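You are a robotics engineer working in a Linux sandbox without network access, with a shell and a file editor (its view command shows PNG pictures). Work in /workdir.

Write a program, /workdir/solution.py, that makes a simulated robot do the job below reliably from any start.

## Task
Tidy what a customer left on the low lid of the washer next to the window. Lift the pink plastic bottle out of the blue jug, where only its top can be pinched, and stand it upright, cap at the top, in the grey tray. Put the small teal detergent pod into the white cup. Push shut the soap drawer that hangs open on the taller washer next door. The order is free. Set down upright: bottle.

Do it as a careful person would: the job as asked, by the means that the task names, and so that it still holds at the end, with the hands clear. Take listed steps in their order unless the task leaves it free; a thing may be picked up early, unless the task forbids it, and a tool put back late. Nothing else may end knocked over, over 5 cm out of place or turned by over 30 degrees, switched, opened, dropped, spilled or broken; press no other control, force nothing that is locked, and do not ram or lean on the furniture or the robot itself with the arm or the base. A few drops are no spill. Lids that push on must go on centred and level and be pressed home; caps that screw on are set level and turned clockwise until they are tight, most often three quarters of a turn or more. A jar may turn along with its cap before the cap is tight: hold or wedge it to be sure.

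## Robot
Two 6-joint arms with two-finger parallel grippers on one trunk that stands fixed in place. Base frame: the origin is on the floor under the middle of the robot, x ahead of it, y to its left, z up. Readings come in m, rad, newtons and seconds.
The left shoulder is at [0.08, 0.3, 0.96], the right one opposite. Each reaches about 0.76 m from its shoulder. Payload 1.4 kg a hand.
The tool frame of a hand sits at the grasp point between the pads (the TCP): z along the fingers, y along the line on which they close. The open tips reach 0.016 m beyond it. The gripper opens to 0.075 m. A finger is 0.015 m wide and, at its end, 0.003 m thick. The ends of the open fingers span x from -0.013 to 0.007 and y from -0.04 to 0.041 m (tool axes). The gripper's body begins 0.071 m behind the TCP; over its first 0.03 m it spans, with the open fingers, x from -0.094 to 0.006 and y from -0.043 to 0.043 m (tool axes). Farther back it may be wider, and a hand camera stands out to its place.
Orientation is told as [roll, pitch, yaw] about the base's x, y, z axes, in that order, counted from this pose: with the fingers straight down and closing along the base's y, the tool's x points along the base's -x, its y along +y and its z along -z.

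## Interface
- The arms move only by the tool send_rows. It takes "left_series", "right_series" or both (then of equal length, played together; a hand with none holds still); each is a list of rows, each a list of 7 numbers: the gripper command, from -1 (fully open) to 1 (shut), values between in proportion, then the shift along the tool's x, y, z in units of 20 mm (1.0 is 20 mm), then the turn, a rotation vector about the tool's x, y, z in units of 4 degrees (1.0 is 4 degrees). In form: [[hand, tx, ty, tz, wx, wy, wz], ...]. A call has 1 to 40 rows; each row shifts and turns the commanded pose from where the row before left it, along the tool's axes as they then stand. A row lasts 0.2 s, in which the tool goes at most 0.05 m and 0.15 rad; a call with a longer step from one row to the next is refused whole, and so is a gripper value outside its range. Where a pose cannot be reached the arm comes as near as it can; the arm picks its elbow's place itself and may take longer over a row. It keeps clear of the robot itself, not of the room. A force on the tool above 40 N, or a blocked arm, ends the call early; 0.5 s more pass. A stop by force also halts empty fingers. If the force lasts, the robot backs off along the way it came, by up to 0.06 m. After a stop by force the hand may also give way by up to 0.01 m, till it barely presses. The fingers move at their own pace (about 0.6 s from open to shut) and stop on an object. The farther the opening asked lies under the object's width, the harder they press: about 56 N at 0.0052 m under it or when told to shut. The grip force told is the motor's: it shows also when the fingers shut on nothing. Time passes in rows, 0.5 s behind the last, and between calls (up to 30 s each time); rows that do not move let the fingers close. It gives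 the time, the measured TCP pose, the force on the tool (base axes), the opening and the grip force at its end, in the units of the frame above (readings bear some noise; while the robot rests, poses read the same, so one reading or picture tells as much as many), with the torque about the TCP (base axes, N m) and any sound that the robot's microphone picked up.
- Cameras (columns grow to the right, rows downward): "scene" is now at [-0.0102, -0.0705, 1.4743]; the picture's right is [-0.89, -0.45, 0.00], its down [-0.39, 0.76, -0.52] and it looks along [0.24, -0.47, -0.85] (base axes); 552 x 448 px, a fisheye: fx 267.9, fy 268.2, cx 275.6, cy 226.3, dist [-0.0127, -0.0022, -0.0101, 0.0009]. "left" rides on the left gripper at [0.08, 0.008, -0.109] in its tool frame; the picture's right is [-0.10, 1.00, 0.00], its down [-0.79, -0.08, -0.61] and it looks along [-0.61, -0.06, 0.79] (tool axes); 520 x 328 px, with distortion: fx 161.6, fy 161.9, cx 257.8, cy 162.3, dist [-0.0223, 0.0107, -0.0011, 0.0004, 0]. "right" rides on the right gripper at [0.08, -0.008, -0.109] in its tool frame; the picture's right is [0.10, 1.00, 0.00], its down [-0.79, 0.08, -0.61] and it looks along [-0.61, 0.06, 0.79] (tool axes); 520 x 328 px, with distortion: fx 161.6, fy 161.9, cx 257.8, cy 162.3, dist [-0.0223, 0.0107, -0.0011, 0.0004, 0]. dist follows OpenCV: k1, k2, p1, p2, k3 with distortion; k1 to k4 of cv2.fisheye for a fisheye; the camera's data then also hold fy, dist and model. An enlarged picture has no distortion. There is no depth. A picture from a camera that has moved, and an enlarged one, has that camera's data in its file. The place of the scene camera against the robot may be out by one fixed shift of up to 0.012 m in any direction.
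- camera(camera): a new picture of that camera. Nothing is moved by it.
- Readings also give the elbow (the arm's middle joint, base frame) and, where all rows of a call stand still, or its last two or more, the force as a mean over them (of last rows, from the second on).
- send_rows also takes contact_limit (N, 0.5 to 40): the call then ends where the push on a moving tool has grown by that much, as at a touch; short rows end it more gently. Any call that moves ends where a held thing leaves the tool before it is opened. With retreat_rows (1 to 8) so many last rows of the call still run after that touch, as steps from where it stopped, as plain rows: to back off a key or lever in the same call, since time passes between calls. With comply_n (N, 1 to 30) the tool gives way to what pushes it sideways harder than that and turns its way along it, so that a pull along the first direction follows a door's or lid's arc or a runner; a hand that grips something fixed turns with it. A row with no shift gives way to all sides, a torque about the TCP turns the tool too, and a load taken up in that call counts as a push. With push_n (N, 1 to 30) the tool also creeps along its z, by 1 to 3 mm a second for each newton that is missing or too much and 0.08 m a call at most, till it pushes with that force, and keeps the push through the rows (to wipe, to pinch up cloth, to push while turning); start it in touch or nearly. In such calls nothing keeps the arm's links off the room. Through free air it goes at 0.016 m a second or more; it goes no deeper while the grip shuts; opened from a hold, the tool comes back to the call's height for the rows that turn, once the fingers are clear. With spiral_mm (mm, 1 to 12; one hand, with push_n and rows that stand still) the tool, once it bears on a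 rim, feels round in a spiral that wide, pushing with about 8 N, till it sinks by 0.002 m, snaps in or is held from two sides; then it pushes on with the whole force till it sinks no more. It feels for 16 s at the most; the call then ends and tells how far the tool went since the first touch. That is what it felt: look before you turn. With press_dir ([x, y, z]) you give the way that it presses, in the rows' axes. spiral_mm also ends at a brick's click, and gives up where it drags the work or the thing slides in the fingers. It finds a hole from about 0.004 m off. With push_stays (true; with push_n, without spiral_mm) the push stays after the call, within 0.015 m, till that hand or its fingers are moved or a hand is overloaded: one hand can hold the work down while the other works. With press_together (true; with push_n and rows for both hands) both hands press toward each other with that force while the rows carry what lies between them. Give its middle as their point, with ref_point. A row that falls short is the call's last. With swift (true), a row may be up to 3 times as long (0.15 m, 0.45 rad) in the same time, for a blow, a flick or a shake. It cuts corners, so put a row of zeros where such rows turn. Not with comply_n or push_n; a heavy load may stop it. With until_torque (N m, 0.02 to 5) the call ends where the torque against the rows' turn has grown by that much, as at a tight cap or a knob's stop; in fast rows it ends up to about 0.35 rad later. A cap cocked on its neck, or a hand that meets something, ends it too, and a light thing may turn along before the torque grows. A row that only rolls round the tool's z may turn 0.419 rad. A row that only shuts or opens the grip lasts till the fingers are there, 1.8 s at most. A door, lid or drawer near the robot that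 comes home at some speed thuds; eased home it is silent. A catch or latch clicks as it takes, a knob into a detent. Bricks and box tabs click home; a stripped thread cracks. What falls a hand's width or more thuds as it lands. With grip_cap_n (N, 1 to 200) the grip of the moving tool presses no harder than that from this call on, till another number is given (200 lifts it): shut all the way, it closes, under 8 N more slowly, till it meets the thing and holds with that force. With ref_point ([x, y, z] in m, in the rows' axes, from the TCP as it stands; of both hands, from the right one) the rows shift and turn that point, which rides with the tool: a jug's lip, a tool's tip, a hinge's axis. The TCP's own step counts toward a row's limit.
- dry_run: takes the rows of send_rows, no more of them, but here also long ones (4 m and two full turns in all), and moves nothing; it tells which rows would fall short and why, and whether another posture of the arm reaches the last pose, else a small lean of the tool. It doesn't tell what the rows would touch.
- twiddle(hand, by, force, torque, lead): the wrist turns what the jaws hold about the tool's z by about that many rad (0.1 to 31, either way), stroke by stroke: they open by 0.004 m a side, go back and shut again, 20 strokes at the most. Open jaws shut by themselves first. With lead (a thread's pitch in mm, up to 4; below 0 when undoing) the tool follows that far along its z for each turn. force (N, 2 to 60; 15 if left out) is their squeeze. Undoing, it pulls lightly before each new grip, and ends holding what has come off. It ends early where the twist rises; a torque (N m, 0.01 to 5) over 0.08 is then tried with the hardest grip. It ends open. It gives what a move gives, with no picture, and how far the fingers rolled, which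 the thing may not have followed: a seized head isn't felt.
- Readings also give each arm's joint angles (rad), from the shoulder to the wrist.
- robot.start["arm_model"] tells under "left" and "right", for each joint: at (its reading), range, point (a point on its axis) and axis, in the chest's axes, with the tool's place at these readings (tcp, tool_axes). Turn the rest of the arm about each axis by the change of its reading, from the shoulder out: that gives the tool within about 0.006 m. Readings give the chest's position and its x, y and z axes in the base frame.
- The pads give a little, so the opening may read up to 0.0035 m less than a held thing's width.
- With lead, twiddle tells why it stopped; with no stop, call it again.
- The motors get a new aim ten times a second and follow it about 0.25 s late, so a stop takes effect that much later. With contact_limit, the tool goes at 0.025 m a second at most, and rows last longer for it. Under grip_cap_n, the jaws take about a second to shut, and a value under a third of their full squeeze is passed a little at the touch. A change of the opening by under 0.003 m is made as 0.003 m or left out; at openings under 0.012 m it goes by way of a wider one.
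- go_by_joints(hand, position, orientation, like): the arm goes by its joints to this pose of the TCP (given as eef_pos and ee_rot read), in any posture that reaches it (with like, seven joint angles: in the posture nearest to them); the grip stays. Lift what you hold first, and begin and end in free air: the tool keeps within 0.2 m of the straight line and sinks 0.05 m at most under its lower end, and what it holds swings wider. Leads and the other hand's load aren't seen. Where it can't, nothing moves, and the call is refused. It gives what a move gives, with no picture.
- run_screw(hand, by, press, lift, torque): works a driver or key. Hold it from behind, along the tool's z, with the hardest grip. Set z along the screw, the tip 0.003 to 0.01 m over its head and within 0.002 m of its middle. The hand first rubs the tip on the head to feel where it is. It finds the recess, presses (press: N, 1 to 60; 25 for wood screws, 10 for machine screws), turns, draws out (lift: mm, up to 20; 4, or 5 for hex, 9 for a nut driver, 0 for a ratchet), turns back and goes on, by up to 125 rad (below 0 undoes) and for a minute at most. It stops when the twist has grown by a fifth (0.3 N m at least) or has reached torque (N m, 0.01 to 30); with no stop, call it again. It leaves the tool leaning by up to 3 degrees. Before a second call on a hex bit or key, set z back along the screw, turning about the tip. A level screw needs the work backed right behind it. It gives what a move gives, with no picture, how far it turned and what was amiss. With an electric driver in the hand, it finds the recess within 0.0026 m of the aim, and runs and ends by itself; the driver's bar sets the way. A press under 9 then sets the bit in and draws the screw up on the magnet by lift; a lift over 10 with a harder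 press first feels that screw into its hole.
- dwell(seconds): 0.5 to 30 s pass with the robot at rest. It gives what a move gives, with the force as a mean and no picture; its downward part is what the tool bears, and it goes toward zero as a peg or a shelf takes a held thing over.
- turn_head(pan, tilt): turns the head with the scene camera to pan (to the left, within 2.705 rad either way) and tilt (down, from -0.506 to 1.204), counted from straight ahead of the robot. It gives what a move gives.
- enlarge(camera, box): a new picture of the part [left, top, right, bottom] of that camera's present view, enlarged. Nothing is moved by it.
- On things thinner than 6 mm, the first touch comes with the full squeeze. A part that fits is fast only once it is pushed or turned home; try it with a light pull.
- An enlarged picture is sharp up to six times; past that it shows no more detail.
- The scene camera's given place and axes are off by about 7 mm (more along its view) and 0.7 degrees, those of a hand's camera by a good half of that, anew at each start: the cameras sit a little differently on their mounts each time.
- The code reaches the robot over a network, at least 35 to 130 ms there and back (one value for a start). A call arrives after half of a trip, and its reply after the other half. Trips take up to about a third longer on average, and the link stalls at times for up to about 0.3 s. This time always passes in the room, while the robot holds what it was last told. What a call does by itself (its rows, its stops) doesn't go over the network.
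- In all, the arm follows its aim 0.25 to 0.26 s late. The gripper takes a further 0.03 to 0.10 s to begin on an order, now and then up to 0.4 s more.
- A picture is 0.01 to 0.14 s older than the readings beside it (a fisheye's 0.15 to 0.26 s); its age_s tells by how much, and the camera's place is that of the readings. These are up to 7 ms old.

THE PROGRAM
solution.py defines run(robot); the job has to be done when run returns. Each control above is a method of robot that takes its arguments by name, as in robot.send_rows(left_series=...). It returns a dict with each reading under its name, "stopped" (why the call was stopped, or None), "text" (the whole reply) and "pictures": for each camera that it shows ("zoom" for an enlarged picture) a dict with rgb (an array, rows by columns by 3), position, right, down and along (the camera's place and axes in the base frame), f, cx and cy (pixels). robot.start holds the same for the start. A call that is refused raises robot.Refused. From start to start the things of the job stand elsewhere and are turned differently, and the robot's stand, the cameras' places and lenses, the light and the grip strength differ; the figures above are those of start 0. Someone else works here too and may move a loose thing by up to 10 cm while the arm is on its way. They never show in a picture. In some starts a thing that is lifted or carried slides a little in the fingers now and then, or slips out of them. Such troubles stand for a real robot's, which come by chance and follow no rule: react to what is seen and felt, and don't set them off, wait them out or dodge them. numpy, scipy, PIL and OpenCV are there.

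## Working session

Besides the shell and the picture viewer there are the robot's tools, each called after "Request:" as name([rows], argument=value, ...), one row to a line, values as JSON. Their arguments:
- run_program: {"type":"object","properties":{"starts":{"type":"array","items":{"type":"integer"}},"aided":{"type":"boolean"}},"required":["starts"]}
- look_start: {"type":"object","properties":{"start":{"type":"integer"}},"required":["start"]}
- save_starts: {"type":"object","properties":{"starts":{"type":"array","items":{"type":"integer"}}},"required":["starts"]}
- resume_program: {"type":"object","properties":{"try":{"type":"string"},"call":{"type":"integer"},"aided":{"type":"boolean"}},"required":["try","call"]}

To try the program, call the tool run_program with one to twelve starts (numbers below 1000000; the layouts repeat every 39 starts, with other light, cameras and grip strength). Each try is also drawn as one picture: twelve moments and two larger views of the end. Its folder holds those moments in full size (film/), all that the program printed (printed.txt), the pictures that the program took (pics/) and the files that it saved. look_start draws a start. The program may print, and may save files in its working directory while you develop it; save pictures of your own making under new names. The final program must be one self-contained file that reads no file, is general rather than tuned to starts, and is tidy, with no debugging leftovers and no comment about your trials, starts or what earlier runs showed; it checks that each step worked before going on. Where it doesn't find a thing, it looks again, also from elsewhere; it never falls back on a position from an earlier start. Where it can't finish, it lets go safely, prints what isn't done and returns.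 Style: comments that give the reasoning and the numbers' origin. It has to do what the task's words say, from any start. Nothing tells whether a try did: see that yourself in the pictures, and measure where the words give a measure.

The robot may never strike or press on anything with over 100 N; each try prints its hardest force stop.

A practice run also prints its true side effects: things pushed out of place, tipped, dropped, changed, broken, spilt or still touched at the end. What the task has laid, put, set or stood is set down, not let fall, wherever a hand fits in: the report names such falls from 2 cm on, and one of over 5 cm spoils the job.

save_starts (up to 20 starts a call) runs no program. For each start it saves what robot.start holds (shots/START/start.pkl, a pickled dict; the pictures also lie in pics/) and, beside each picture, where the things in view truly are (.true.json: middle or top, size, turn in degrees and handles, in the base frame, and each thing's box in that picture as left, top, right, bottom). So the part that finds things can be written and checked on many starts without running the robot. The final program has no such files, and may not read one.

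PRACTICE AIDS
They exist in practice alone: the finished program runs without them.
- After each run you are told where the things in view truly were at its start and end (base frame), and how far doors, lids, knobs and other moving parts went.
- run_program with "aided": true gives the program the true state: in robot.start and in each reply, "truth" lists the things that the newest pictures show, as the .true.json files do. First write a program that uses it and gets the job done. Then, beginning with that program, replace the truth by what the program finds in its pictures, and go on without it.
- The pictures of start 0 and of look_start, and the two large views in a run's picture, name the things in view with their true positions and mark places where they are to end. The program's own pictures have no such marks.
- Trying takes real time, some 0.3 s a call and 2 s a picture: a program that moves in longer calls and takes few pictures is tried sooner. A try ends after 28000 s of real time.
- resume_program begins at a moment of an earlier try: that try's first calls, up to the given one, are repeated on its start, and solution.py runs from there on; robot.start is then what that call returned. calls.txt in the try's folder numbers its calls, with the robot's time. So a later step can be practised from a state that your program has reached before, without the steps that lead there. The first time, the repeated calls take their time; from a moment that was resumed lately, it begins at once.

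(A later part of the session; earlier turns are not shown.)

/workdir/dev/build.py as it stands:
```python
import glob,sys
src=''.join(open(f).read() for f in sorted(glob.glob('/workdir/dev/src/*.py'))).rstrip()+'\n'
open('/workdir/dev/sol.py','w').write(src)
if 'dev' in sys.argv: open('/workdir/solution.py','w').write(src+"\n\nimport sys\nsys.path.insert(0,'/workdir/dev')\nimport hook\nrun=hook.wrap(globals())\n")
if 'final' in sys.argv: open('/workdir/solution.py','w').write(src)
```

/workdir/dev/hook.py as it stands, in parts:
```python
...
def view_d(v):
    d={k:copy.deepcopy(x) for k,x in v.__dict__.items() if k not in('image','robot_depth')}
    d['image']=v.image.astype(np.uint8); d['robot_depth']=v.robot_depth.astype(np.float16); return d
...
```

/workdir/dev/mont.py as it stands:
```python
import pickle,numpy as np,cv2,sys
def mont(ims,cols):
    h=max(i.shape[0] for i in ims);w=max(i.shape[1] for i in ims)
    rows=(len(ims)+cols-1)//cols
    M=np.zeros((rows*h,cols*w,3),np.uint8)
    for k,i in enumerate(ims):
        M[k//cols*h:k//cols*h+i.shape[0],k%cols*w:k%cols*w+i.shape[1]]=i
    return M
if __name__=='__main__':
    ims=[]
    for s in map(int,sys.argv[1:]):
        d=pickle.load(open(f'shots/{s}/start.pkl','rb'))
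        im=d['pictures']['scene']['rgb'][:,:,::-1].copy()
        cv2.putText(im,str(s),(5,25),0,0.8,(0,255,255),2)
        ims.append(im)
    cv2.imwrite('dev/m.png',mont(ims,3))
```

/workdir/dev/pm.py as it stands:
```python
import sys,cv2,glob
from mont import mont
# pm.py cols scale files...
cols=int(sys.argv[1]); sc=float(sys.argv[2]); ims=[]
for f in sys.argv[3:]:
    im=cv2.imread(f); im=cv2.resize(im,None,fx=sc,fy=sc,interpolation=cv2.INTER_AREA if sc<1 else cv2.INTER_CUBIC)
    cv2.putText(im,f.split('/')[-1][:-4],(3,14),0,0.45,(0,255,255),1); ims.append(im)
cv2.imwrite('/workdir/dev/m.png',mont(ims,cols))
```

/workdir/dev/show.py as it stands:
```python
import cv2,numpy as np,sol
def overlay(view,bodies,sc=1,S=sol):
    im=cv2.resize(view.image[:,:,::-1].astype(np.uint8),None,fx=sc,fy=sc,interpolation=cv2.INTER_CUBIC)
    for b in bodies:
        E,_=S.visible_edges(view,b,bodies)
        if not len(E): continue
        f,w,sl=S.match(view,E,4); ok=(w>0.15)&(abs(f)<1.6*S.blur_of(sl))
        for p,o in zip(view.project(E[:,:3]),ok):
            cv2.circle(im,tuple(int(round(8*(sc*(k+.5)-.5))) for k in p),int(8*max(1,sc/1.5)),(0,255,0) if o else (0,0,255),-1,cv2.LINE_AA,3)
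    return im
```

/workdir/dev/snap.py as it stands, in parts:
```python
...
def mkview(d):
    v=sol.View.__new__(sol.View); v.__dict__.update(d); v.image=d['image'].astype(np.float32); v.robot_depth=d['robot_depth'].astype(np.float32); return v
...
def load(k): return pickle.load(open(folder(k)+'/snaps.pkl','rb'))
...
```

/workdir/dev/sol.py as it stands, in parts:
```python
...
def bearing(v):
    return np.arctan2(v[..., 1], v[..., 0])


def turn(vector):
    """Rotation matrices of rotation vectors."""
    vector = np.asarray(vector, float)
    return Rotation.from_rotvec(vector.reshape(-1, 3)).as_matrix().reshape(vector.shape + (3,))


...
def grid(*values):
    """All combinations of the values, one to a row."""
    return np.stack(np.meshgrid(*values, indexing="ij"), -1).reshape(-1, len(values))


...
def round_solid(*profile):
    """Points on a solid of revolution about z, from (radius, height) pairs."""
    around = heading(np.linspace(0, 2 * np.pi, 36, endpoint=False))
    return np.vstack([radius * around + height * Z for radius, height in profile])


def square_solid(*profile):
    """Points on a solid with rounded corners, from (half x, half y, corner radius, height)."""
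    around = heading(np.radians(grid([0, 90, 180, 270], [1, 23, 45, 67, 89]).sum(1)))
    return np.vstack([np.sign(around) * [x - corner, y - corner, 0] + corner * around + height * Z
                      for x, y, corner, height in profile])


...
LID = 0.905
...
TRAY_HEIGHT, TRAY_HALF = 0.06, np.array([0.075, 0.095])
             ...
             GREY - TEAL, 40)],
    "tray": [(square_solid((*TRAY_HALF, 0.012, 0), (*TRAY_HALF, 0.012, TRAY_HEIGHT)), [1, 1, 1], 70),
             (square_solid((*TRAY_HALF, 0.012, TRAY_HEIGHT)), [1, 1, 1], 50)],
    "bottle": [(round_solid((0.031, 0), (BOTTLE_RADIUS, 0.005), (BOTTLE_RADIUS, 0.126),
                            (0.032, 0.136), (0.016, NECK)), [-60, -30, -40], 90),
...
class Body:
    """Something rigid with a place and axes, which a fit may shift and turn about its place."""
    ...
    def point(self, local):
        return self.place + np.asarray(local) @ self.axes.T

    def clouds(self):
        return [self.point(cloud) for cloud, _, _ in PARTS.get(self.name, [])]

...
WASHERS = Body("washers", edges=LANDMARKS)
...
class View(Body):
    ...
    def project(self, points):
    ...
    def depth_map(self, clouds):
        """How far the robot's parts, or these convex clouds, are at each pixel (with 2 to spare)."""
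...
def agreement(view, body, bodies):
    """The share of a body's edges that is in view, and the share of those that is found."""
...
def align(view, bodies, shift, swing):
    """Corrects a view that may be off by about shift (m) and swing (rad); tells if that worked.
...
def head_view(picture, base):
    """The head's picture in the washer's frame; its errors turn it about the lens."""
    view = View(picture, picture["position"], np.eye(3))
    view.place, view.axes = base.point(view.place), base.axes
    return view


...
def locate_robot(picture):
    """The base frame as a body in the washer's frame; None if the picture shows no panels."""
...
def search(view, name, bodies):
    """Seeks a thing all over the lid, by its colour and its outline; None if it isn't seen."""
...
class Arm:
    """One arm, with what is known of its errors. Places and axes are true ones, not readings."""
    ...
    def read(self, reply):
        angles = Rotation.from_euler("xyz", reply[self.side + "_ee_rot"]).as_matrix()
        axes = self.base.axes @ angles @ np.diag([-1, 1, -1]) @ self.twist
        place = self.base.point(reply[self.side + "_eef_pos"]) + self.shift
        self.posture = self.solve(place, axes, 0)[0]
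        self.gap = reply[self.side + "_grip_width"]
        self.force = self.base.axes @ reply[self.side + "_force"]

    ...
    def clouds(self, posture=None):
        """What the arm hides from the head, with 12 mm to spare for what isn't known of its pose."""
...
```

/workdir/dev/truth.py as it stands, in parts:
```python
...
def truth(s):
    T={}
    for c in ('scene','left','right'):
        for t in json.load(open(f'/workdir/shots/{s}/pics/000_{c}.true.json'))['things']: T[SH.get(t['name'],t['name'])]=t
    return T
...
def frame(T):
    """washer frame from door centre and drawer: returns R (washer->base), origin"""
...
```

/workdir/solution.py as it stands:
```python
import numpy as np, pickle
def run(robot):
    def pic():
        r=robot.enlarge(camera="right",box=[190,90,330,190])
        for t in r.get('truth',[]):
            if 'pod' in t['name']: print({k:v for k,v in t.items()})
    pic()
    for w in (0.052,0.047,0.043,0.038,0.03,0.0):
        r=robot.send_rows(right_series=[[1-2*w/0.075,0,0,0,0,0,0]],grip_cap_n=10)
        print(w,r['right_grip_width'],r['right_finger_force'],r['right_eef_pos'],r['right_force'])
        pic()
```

Request:
resume_program(try="008_start25", call=52, aided=true)

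```text
start 25: the program ran to its end; ended at 101 s after 13 calls; force stops 0; side effects: pod is still touched; picture: runs/009_start25/film.png
truly, at the start (base frame, m): opened softener bottle middle [0.688, -0.18, 1.008], turned -94.0 degrees; counter catch tray middle [0.686, 0.03, 0.935], turned 105.0 degrees; detergent pod middle [0.595, -0.234, 0.914], turned 18.0 degrees; dosing cup middle [0.687, -0.292, 0.948], turned 58.0 degrees; washer 3 soap drawer middle [0.543, 0.255, 0.794], slid to 0.1 (shut 0.0, open 0.15); washer 3 stop key middle [0.602, 0.379, 0.934], slid to -0.0 (shut 0.0, open 0.003); washer 3 start key middle [0.605, 0.429, 0.934], slid to -0.0 (shut 0.0, open 0.003); washer 4 soap drawer middle [0.597, -0.44, 0.794], slid to 0.0 (shut 0.0, open 0.15); wringer drip jug middle [0.688, -0.18, 0.97], turned -94.0 degrees; washer 3 rinse key middle [0.612, 0.554, 0.927], slid to -0.0 (shut 0.0, open 0.003); washer 3 quick key middle [0.614, 0.588, 0.927], slid to -0.0 (shut 0.0, open 0.003); washer 3 cold key middle [0.62, 0.587, 0.959], slid to -0.0 (shut 0.0, open 0.003); washer 4 door middle [0.566, -0.167, 0.572], turned to 0.0 degrees (shut 0.0, open 92.0); lid middle [0.688, -0.18, 1.099], turned -94.0 degrees; washer 3 gentle key middle [0.617, 0.622, 0.927], slid to -0.0 (shut 0.0, open 0.003); washer 3 door middle [0.611, 0.522, 0.572], turned to 0.0 degrees (shut 0.0, open 112.0)
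truly, at the end (base frame, m): opened softener bottle middle [0.688, -0.18, 1.008], turned -94.0 degrees; counter catch tray middle [0.686, 0.03, 0.935], turned 105.0 degrees; detergent pod middle [0.597, -0.232, 0.918]; dosing cup middle [0.687, -0.292, 0.948], turned 58.0 degrees; washer 3 soap drawer middle [0.642, 0.249, 0.794], slid to 0.0 (shut 0.0, open 0.15); wringer drip jug middle [0.688, -0.18, 0.97], turned -94.0 degrees; lid middle [0.688, -0.18, 1.099], turned -94.0 degrees; washer 4 soap drawer middle [0.597, -0.44, 0.794], slid to 0.0 (shut 0.0, open 0.15); washer 4 stop key middle [0.855, -0.189, 0.971], slid to -0.0 (shut 0.0, open 0.003); washer 4 start key middle [0.859, -0.139, 0.971], slid to -0.0 (shut 0.0, open 0.003); washer 4 vault lock middle [0.873, -0.432, 0.967], turned to 0.0 degrees (shut 0.0, open 90.0); washer 4 rinse key middle [0.866, -0.014, 0.964], slid to -0.0 (shut 0.0, open 0.003); washer 4 door middle [0.566, -0.167, 0.572], turned to 0.0 degrees (shut 0.0, open 92.0); washer 4 quick key middle [0.868, 0.02, 0.964], slid to -0.0 (shut 0.0, open 0.003); washer 3 start key middle [0.605, 0.429, 0.934], slid to -0.0 (shut 0.0, open 0.003); washer 3 stop key middle [0.602, 0.379, 0.934], slid to -0.0 (shut 0.0, open 0.003)
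truly, parts that move: washer 3 soap drawer slides from 0 (shut) to 150 (open) mm: 100 at the start, 0 to 100 on the way, 0 at the end; washer 3 stop key slides from 0 (shut) to 3 (open) mm: -0 at the start, -0 to -0 on the way, -0 at the end; washer 3 start key slides from 0 (shut) to 3 (open) mm: -0 at the start, -0 to -0 on the way, -0 at the end; washer 4 soap drawer slides from 0 (shut) to 150 (open) mm: 0 at the start, 0 to 0 on the way, 0 at the end; washer 3 rinse key slides from 0 (shut) to 3 (open) mm: -0 at the start, -0 to -0 on the way, -0 at the end; washer 3 quick key slides from 0 (shut) to 3 (open) mm: -0 at the start, -0 to -0 on the way, -0 at the end; washer 3 cold key slides from 0 (shut) to 3 (open) mm: -0 at the start, -0 to -0 on the way, -0 at the end; washer 4 door turns from 0 (shut) to 92 (open) degrees: 0 at the start, 0 to 0 on the way, 0 at the end
{'name': 'detergent pod', 'centre': [0.595, -0.234, 0.914], 'size': [0.043, 0.043, 0.019], 'yaw': 18.0, 'tilt': 0, 'foot_top_z': [0.905, 0.924]}
0.052 0.0522 0.0 [0.5916, -0.2323, 0.941] [-1.6, -0.4, -0.3]
{'name': 'detergent pod', 'centre': [0.595, -0.234, 0.914], 'size': [0.043, 0.043, 0.019], 'yaw': 18.0, 'tilt': 0, 'foot_top_z': [0.905, 0.924]}
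0.047 0.048 0.1 [0.5916, -0.2324, 0.9409] [-3.5, 0.1, -0.5]
{'name': 'detergent pod', 'centre': [0.595, -0.234, 0.914], 'size': [0.043, 0.043, 0.019], 'yaw': 18.0, 'tilt': 0, 'foot_top_z': [0.905, 0.924]}
0.043 0.0441 0.1 [0.5916, -0.2325, 0.9409] [-3.4, -0.1, -1.2]
{'name': 'detergent pod', 'centre': [0.595, -0.234, 0.914], 'size': [0.043, 0.043, 0.019], 'yaw': 18.0, 'tilt': 0, 'foot_top_z': [0.905, 0.924]}
0.038 0.0384 0.8 [0.5925, -0.2322, 0.9417] [-1.4, -0.4, 0.4]
{'name': 'detergent pod', 'centre': [0.595, -0.233, 0.914], 'corners': [[0.62, -0.249, 0.912], [0.612, -0.209, 0.914], [0.571, -0.217, 0.914], [0.579, -0.257, 0.913]], 'top_z': 0.924}
0.03 0.0294 2.6 [0.5931, -0.2318, 0.9418] [-1.3, 0.2, 1.0]
{'name': 'detergent pod', 'centre': [0.596, -0.233, 0.915], 'corners': [[0.623, -0.243, 0.914], [0.612, -0.209, 0.915], [0.57, -0.223, 0.916], [0.58, -0.258, 0.915]], 'top_z': 0.928}
0.0 0.018 6.4 [0.5935, -0.2303, 0.9433] [-7.6, -1.2, -0.2]
{'name': 'detergent pod', 'centre': [0.597, -0.232, 0.918], 'corners': [[0.623, -0.237, 0.919], [0.611, -0.21, 0.917], [0.572, -0.222, 0.919], [0.583, -0.256, 0.92]], 'top_z': 0.935}
```

```bash
cd /workdir/dev; ls ../runs/009_start25/pics; python pm.py 3 0.9 $(ls ../runs/009_start25/pics/*zoom.png | tail -7 | sed -n '1p;3,7p')
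```

```text
068_zoom.json
068_zoom.png
070_zoom.json
070_zoom.png
072_zoom.json
072_zoom.png
074_zoom.json
074_zoom.png
077_zoom.json
077_zoom.png
079_zoom.json
079_zoom.png
081_zoom.json
081_zoom.png
```

View /workdir/dev/m.png

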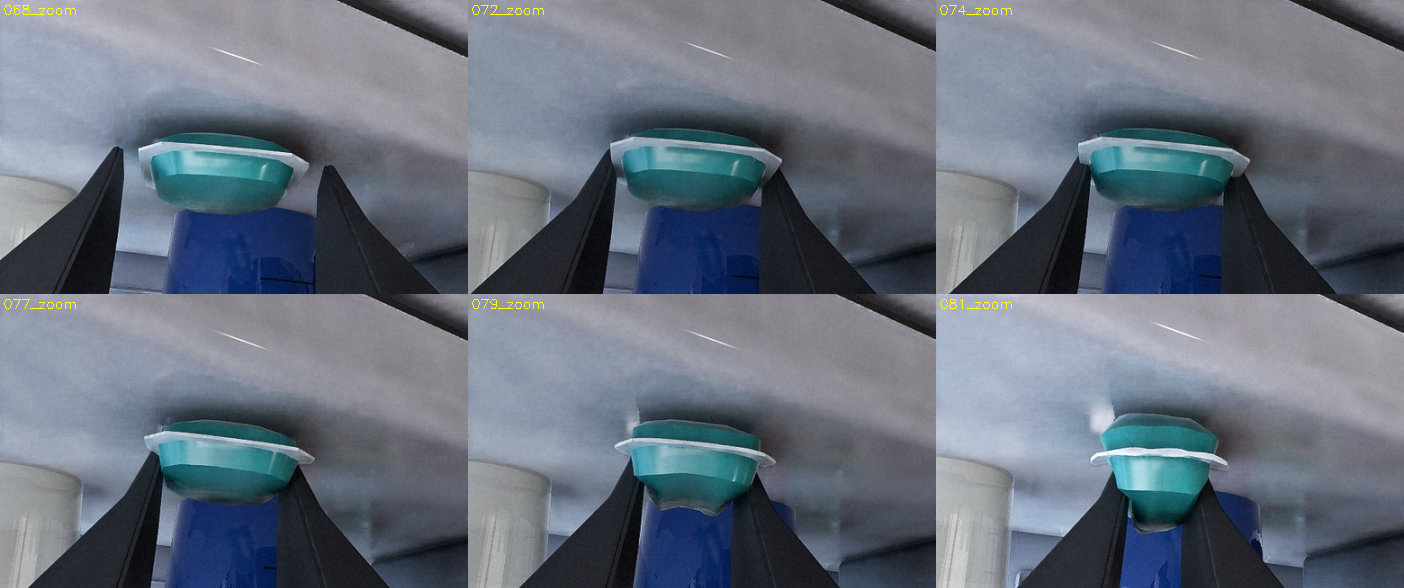

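```bash
cd /workdir/dev; cat > u4.py <<'EOF'
import pickle,time,glob,cv2,numpy as np,sol
from sol import *
from truth import frame
from mont import mont
import snap
def cases():
    for f in sorted(glob.glob('../runs/005_start*/out.pkl')):
        out=pickle.load(open(f,'rb')); T=out[-1]['T']; Rw,o=frame(T); P={e['tag']:e['pic'] for e in out}
        base=locate_robot(P['scene']); v=head_view(P['lid'],base); align(v,[WASHERS],0.012,0.012)
        yield f,v,T,(Rw,o)
    s=snap.load('008_start25')[0]; yield '008',snap.mkview(s['view']),s['T'],s['F']
def true_body(n,T,F):
    p=F[0].T@(np.array(T[n]['centre'])-F[1]); p[2]=LID
    return Body(n,p,turn((np.radians(T[n].get('yaw',0))-bearing(F[0][:,0]))*Z))
if __name__=='__main__':
  ims=[]
  for f,v,T,F in cases():
    b=true_body('tray',T,F); print(T['tray'])
    c=v.project(b.point([0,0,0.03])).astype(int); x0,y0=max(c[0]-85,0),max(c[1]-75,0)
    im=cv2.resize(v.image[y0:y0+150,x0:x0+170,::-1].astype(np.uint8),None,fx=3,fy=3,interpolation=cv2.INTER_CUBIC)
    for p in v.project(b.point(grid([-.075,.075],[-.095,.095],[0,.06]))):
        cv2.circle(im,tuple(np.round(3*(p-[x0,y0]+.5)-.5).astype(int).tolist()),2,(0,0,255),-1)
    ims.append(im)
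  cv2.imwrite('m.png',mont(ims,3))
EOF
python -W ignore u4.py
```

```text
{'name': 'counter catch tray', 'centre': [0.481, -0.464, 0.935], 'size': [0.15, 0.19, 0.06], 'yaw': -80.0, 'tilt': 0, 'foot_top_z': [0.905, 0.965]}
{'name': 'counter catch tray', 'centre': [0.714, 0.061, 0.935], 'size': [0.15, 0.19, 0.06], 'yaw': 23.0, 'tilt': 0, 'foot_top_z': [0.905, 0.965]}
{'name': 'counter catch tray', 'centre': [0.706, 0.177, 0.935], 'size': [0.15, 0.19, 0.06], 'yaw': 110.0, 'tilt': 0, 'foot_top_z': [0.905, 0.965]}
{'name': 'counter catch tray', 'centre': [0.725, -0.028, 0.935], 'size': [0.15, 0.19, 0.06], 'yaw': 144.0, 'tilt': 0, 'foot_top_z': [0.905, 0.965]}
{'name': 'counter catch tray', 'centre': [0.686, 0.03, 0.935], 'size': [0.15, 0.19, 0.06], 'yaw': 105.0, 'tilt': 0, 'foot_top_z': [0.905, 0.965]}
```

View /workdir/dev/m.png

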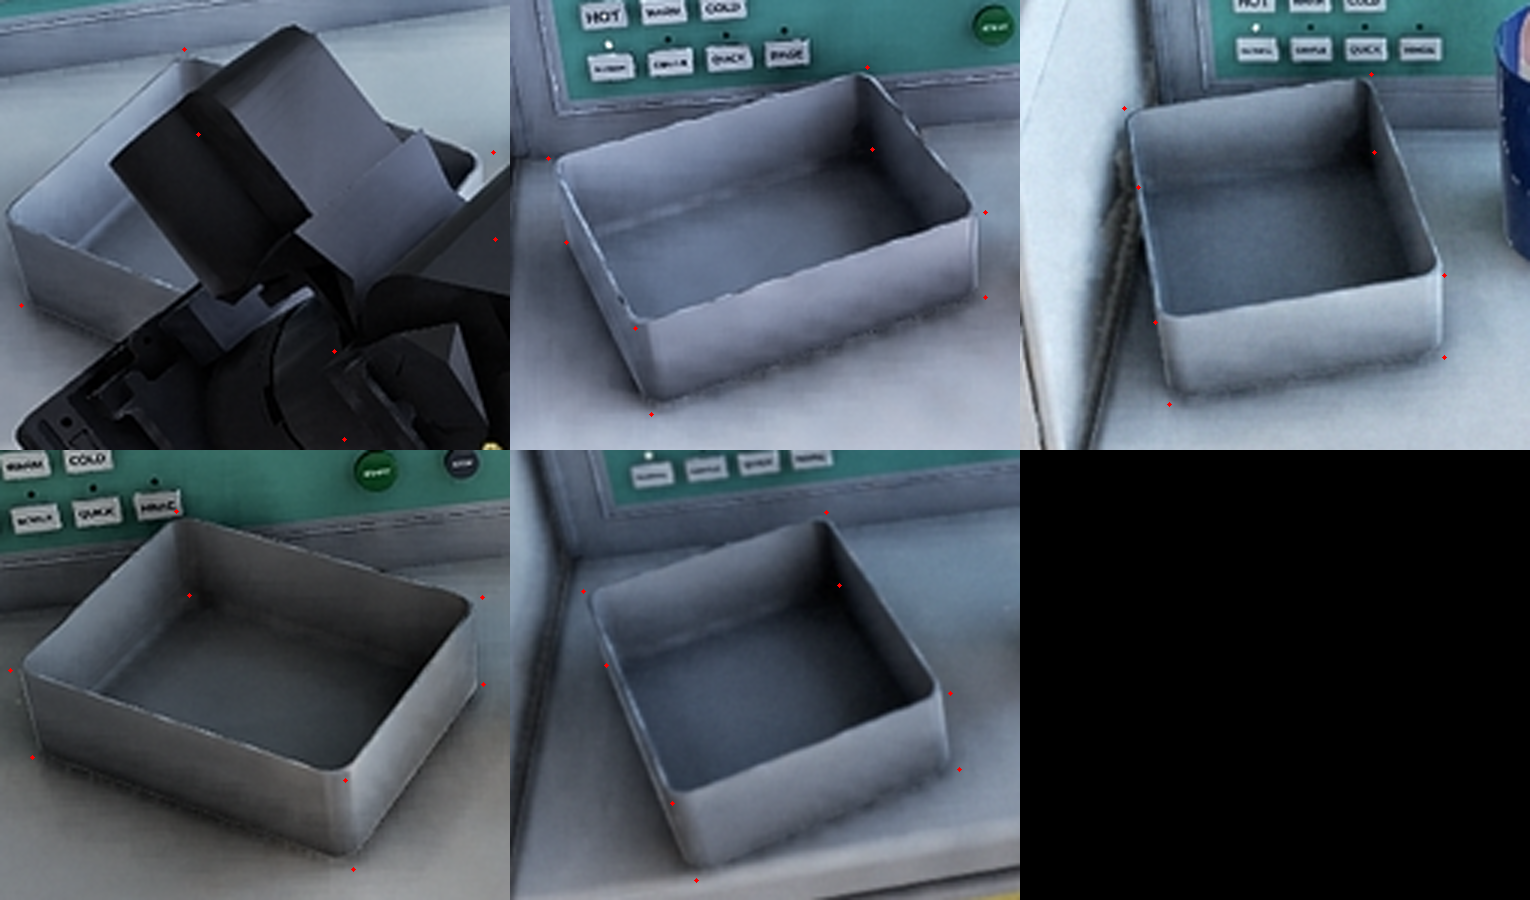

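```bash
cd /workdir/dev; cat > mkset.py <<'EOF'
# test set for search: start pictures (arms masked) and zooms
import pickle,glob,numpy as np,sol,snap,hook
from sol import *
from truth import truth,frame
from u4 import cases
out=[]
class R: pass
for s in range(39):
    st=pickle.load(open(f'/workdir/shots/{s}/start.pkl','rb')); T=truth(s)
    try: F=frame(T)
    except Exception: continue
    base=locate_robot(st['pictures']['scene']); r=R(); r.start=st
    arms=[Arm(r,k,base,{}) for k in('left','right')]
    v=head_view(st['pictures']['scene'],base); v.robot_depth=v.depth_map([c for a in arms for c in a.clouds()])
    align(v,[WASHERS],0.015,0.012)
    out.append((f's{s}',hook.view_d(v),T,F))
for f,v,T,F in list(cases())[1:]: out.append((f[-14:-8],hook.view_d(v),T,F))
pickle.dump(out,open('set.pkl','wb')); print(len(out))
EOF
OMP_NUM_THREADS=1 python -W ignore mkset.py
cat > u5.py <<'EOF'
import pickle,time,sys,numpy as np,sol,snap
from sol import *
from u4 import true_body
names=sys.argv[1].split(',')
for tag,d,T,F in pickle.load(open(sys.argv[2] if len(sys.argv)>2 else 'set.pkl','rb')):
    v=snap.mkview(d); B={n:true_body(n,T,F) for n in('jug','tray','cup','pod') if n in T}
    if 'jug' in B: B['bottle']=Body('bottle',B['jug'].place+0.004*Z)
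    o=[]
    for n in names:
        if n not in B: continue
        others=[b for k,b in B.items() if k!=n and (k in('jug','bottle') and n!='jug')]
        sh,fo=agreement(v,B[n],list(B.values()))
        t=time.time(); search.last=None; b=search(v,n,others); t=time.time()-t
        if search.last is None: continue
        e=np.linalg.norm(search.last[2].place-B[n].place)
        o.append('%s sh%3.0f fo%3.0f | sc%3.0f fo%3.0f e%3.0f %s %.1fs'%(n,100*sh,100*fo,100*search.last[0],100*search.last[1],1e3*e,('ok  ' if e<0.012 else 'BAD ') if b else 'none',t))
    print(tag.ljust(6),'  '.join(o))
EOF
python - <<'EOF'
import re
p='src/b_room.py'; s=open(p).read()
old=s[s.index('    "tray": [(square_solid'):s.index('    "bottle": [(round_solid((0.031')]
new='''    "tray": [(square_solid((*TRAY_HALF - 0.004, 0.012, 0), (*TRAY_HALF, 0.012, TRAY_HEIGHT)),
              [0, 0, 0], 24),
             (square_solid((*TRAY_HALF - 0.001, 0.012, TRAY_HEIGHT)), [0, 0, 0], 72)],
'''
open(p,'w').write(s.replace(old,new))
EOF
python build.py; OMP_NUM_THREADS=1 python -W ignore u5.py tray
```

```text
43
s0     tray sh  0 fo  0 | sc 43 fo 42 e464 BAD  3.9s
s1     tray sh100 fo 82 | sc 67 fo 89 e  5 ok   2.5s
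s2     tray sh100 fo 75 | sc 80 fo 88 e  3 ok   2.4s
s3     tray sh100 fo 78 | sc 78 fo 86 e  4 ok   3.7s
s4     tray sh100 fo 91 | sc 69 fo 90 e  1 ok   2.7s
s5     tray sh100 fo 83 | sc 67 fo 83 e  3 ok   2.4s
s6     tray sh100 fo 66 | sc 67 fo 57 e 26 BAD  2.5s
s7     tray sh100 fo 77 | sc 73 fo 83 e  2 ok   3.9s
s8     tray sh100 fo 52 | sc 74 fo 81 e  9 ok   3.0s
s9     tray sh100 fo 60 | sc 68 fo 90 e  5 ok   2.5s
s10    tray sh100 fo 52 | sc 72 fo 74 e  5 ok   2.4s
s11    tray sh100 fo 82 | sc 66 fo 75 e125 BAD  2.4s
s12    tray sh100 fo 85 | sc 71 fo 89 e  3 ok   2.5s
s13    tray sh100 fo 83 | sc 65 fo 57 e 27 BAD  2.4s
s14    tray sh100 fo 93 | sc 71 fo 97 e  3 ok   2.6s
s15    tray sh100 fo 72 | sc 66 fo 83 e  4 ok   2.7s
s16    tray sh100 fo 76 | sc 66 fo 85 e  4 ok   2.5s
s17    tray sh100 fo 78 | sc 71 fo 80 e  3 ok   2.5s
s18    tray sh100 fo 83 | sc 64 fo 85 e  3 ok   4.1s
s19    tray sh100 fo 75 | sc 68 fo 84 e  3 ok   3.7s
s20    tray sh100 fo 77 | sc 66 fo 88 e  3 ok   4.1s
s21    tray sh100 fo 81 | sc 65 fo 91 e  4 ok   2.8s
s22    tray sh100 fo 86 | sc 75 fo 94 e  4 ok   2.7s
s23    tray sh100 fo 66 | sc 76 fo 88 e  5 ok   2.5s
s24    tray sh100 fo 73 | sc 59 fo 83 e  6 ok   3.6s
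s25    tray sh100 fo 54 | sc 68 fo 81 e  7 ok   3.2s
s26    tray sh100 fo 92 | sc 73 fo 50 e 30 BAD  4.3s
s27    tray sh100 fo 84 | sc 70 fo 79 e  4 ok   3.0s
s28    tray sh100 fo 71 | sc 69 fo 83 e  5 ok   3.1s
s29    tray sh100 fo 77 | sc 63 fo 92 e  4 ok   3.3s
s30    tray sh100 fo 56 | sc 73 fo 82 e  5 ok   3.5s
s31    tray sh100 fo 88 | sc 71 fo 89 e  3 ok   4.0s
s32    tray sh100 fo 72 | sc 70 fo 91 e  5 ok   2.9s
s33    tray sh100 fo 89 | sc 74 fo 93 e  1 ok   2.6s
s34    tray sh100 fo 68 | sc 68 fo 92 e  4 ok   2.7s
s35    tray sh100 fo 79 | sc 71 fo 90 e  2 ok   2.7s
s36    tray sh100 fo 72 | sc 69 fo 80 e  4 ok   2.7s
s37    tray sh100 fo 90 | sc 71 fo 89 e  1 ok   2.9s
s38    tray sh100 fo 68 | sc 70 fo 91 e  6 ok   2.6s
tart11 tray sh100 fo 84 | sc 69 fo 71 e121 BAD  2.4s
tart33 tray sh100 fo 82 | sc 72 fo 64 e 20 BAD  2.2s
start4 tray sh100 fo 89 | sc 70 fo 50 e 31 BAD  2.8s
       tray sh100 fo 67 | sc 68 fo 64 e 42 BAD  3.2s
```

```bash
cd /workdir/dev; cat > u6.py <<'EOF'
import pickle,sys,cv2,numpy as np,sol,snap
from sol import *
from mont import mont
def crisp_edges(image,tau=0.02):
    logs=np.log(image+25); logs=2*logs-logs.mean(-1,keepdims=True)
    band=cv2.GaussianBlur(logs,None,0.9)-0.0*cv2.GaussianBlur(logs,None,3)
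    gy,gx=np.gradient(band,axis=(0,1))
    A=np.arange(8)*np.pi/8
    across=np.stack([np.linalg.norm(np.cos(a)*gx+np.sin(a)*gy,axis=-1) for a in A],-1).astype(np.float32)
    own=across-1.5*np.roll(across,4,-1)
    broad=np.stack([cv2.GaussianBlur(across[...,k],None,3) for k in range(8)],-1)
    return np.tanh(np.maximum(own-0.7*broad,0)/tau)
S=pickle.load(open('set.pkl','rb')); ims=[]
for i in(39,41,42):
    v=snap.mkview(S[i][1]); c=crisp_edges(v.image); ims.append(np.repeat((255*c.max(-1))[...,None],3,-1).astype(np.uint8))
cv2.imwrite('m.png',mont(ims,3))
EOF
python -W ignore u6.py
```

```text
(no output)
```

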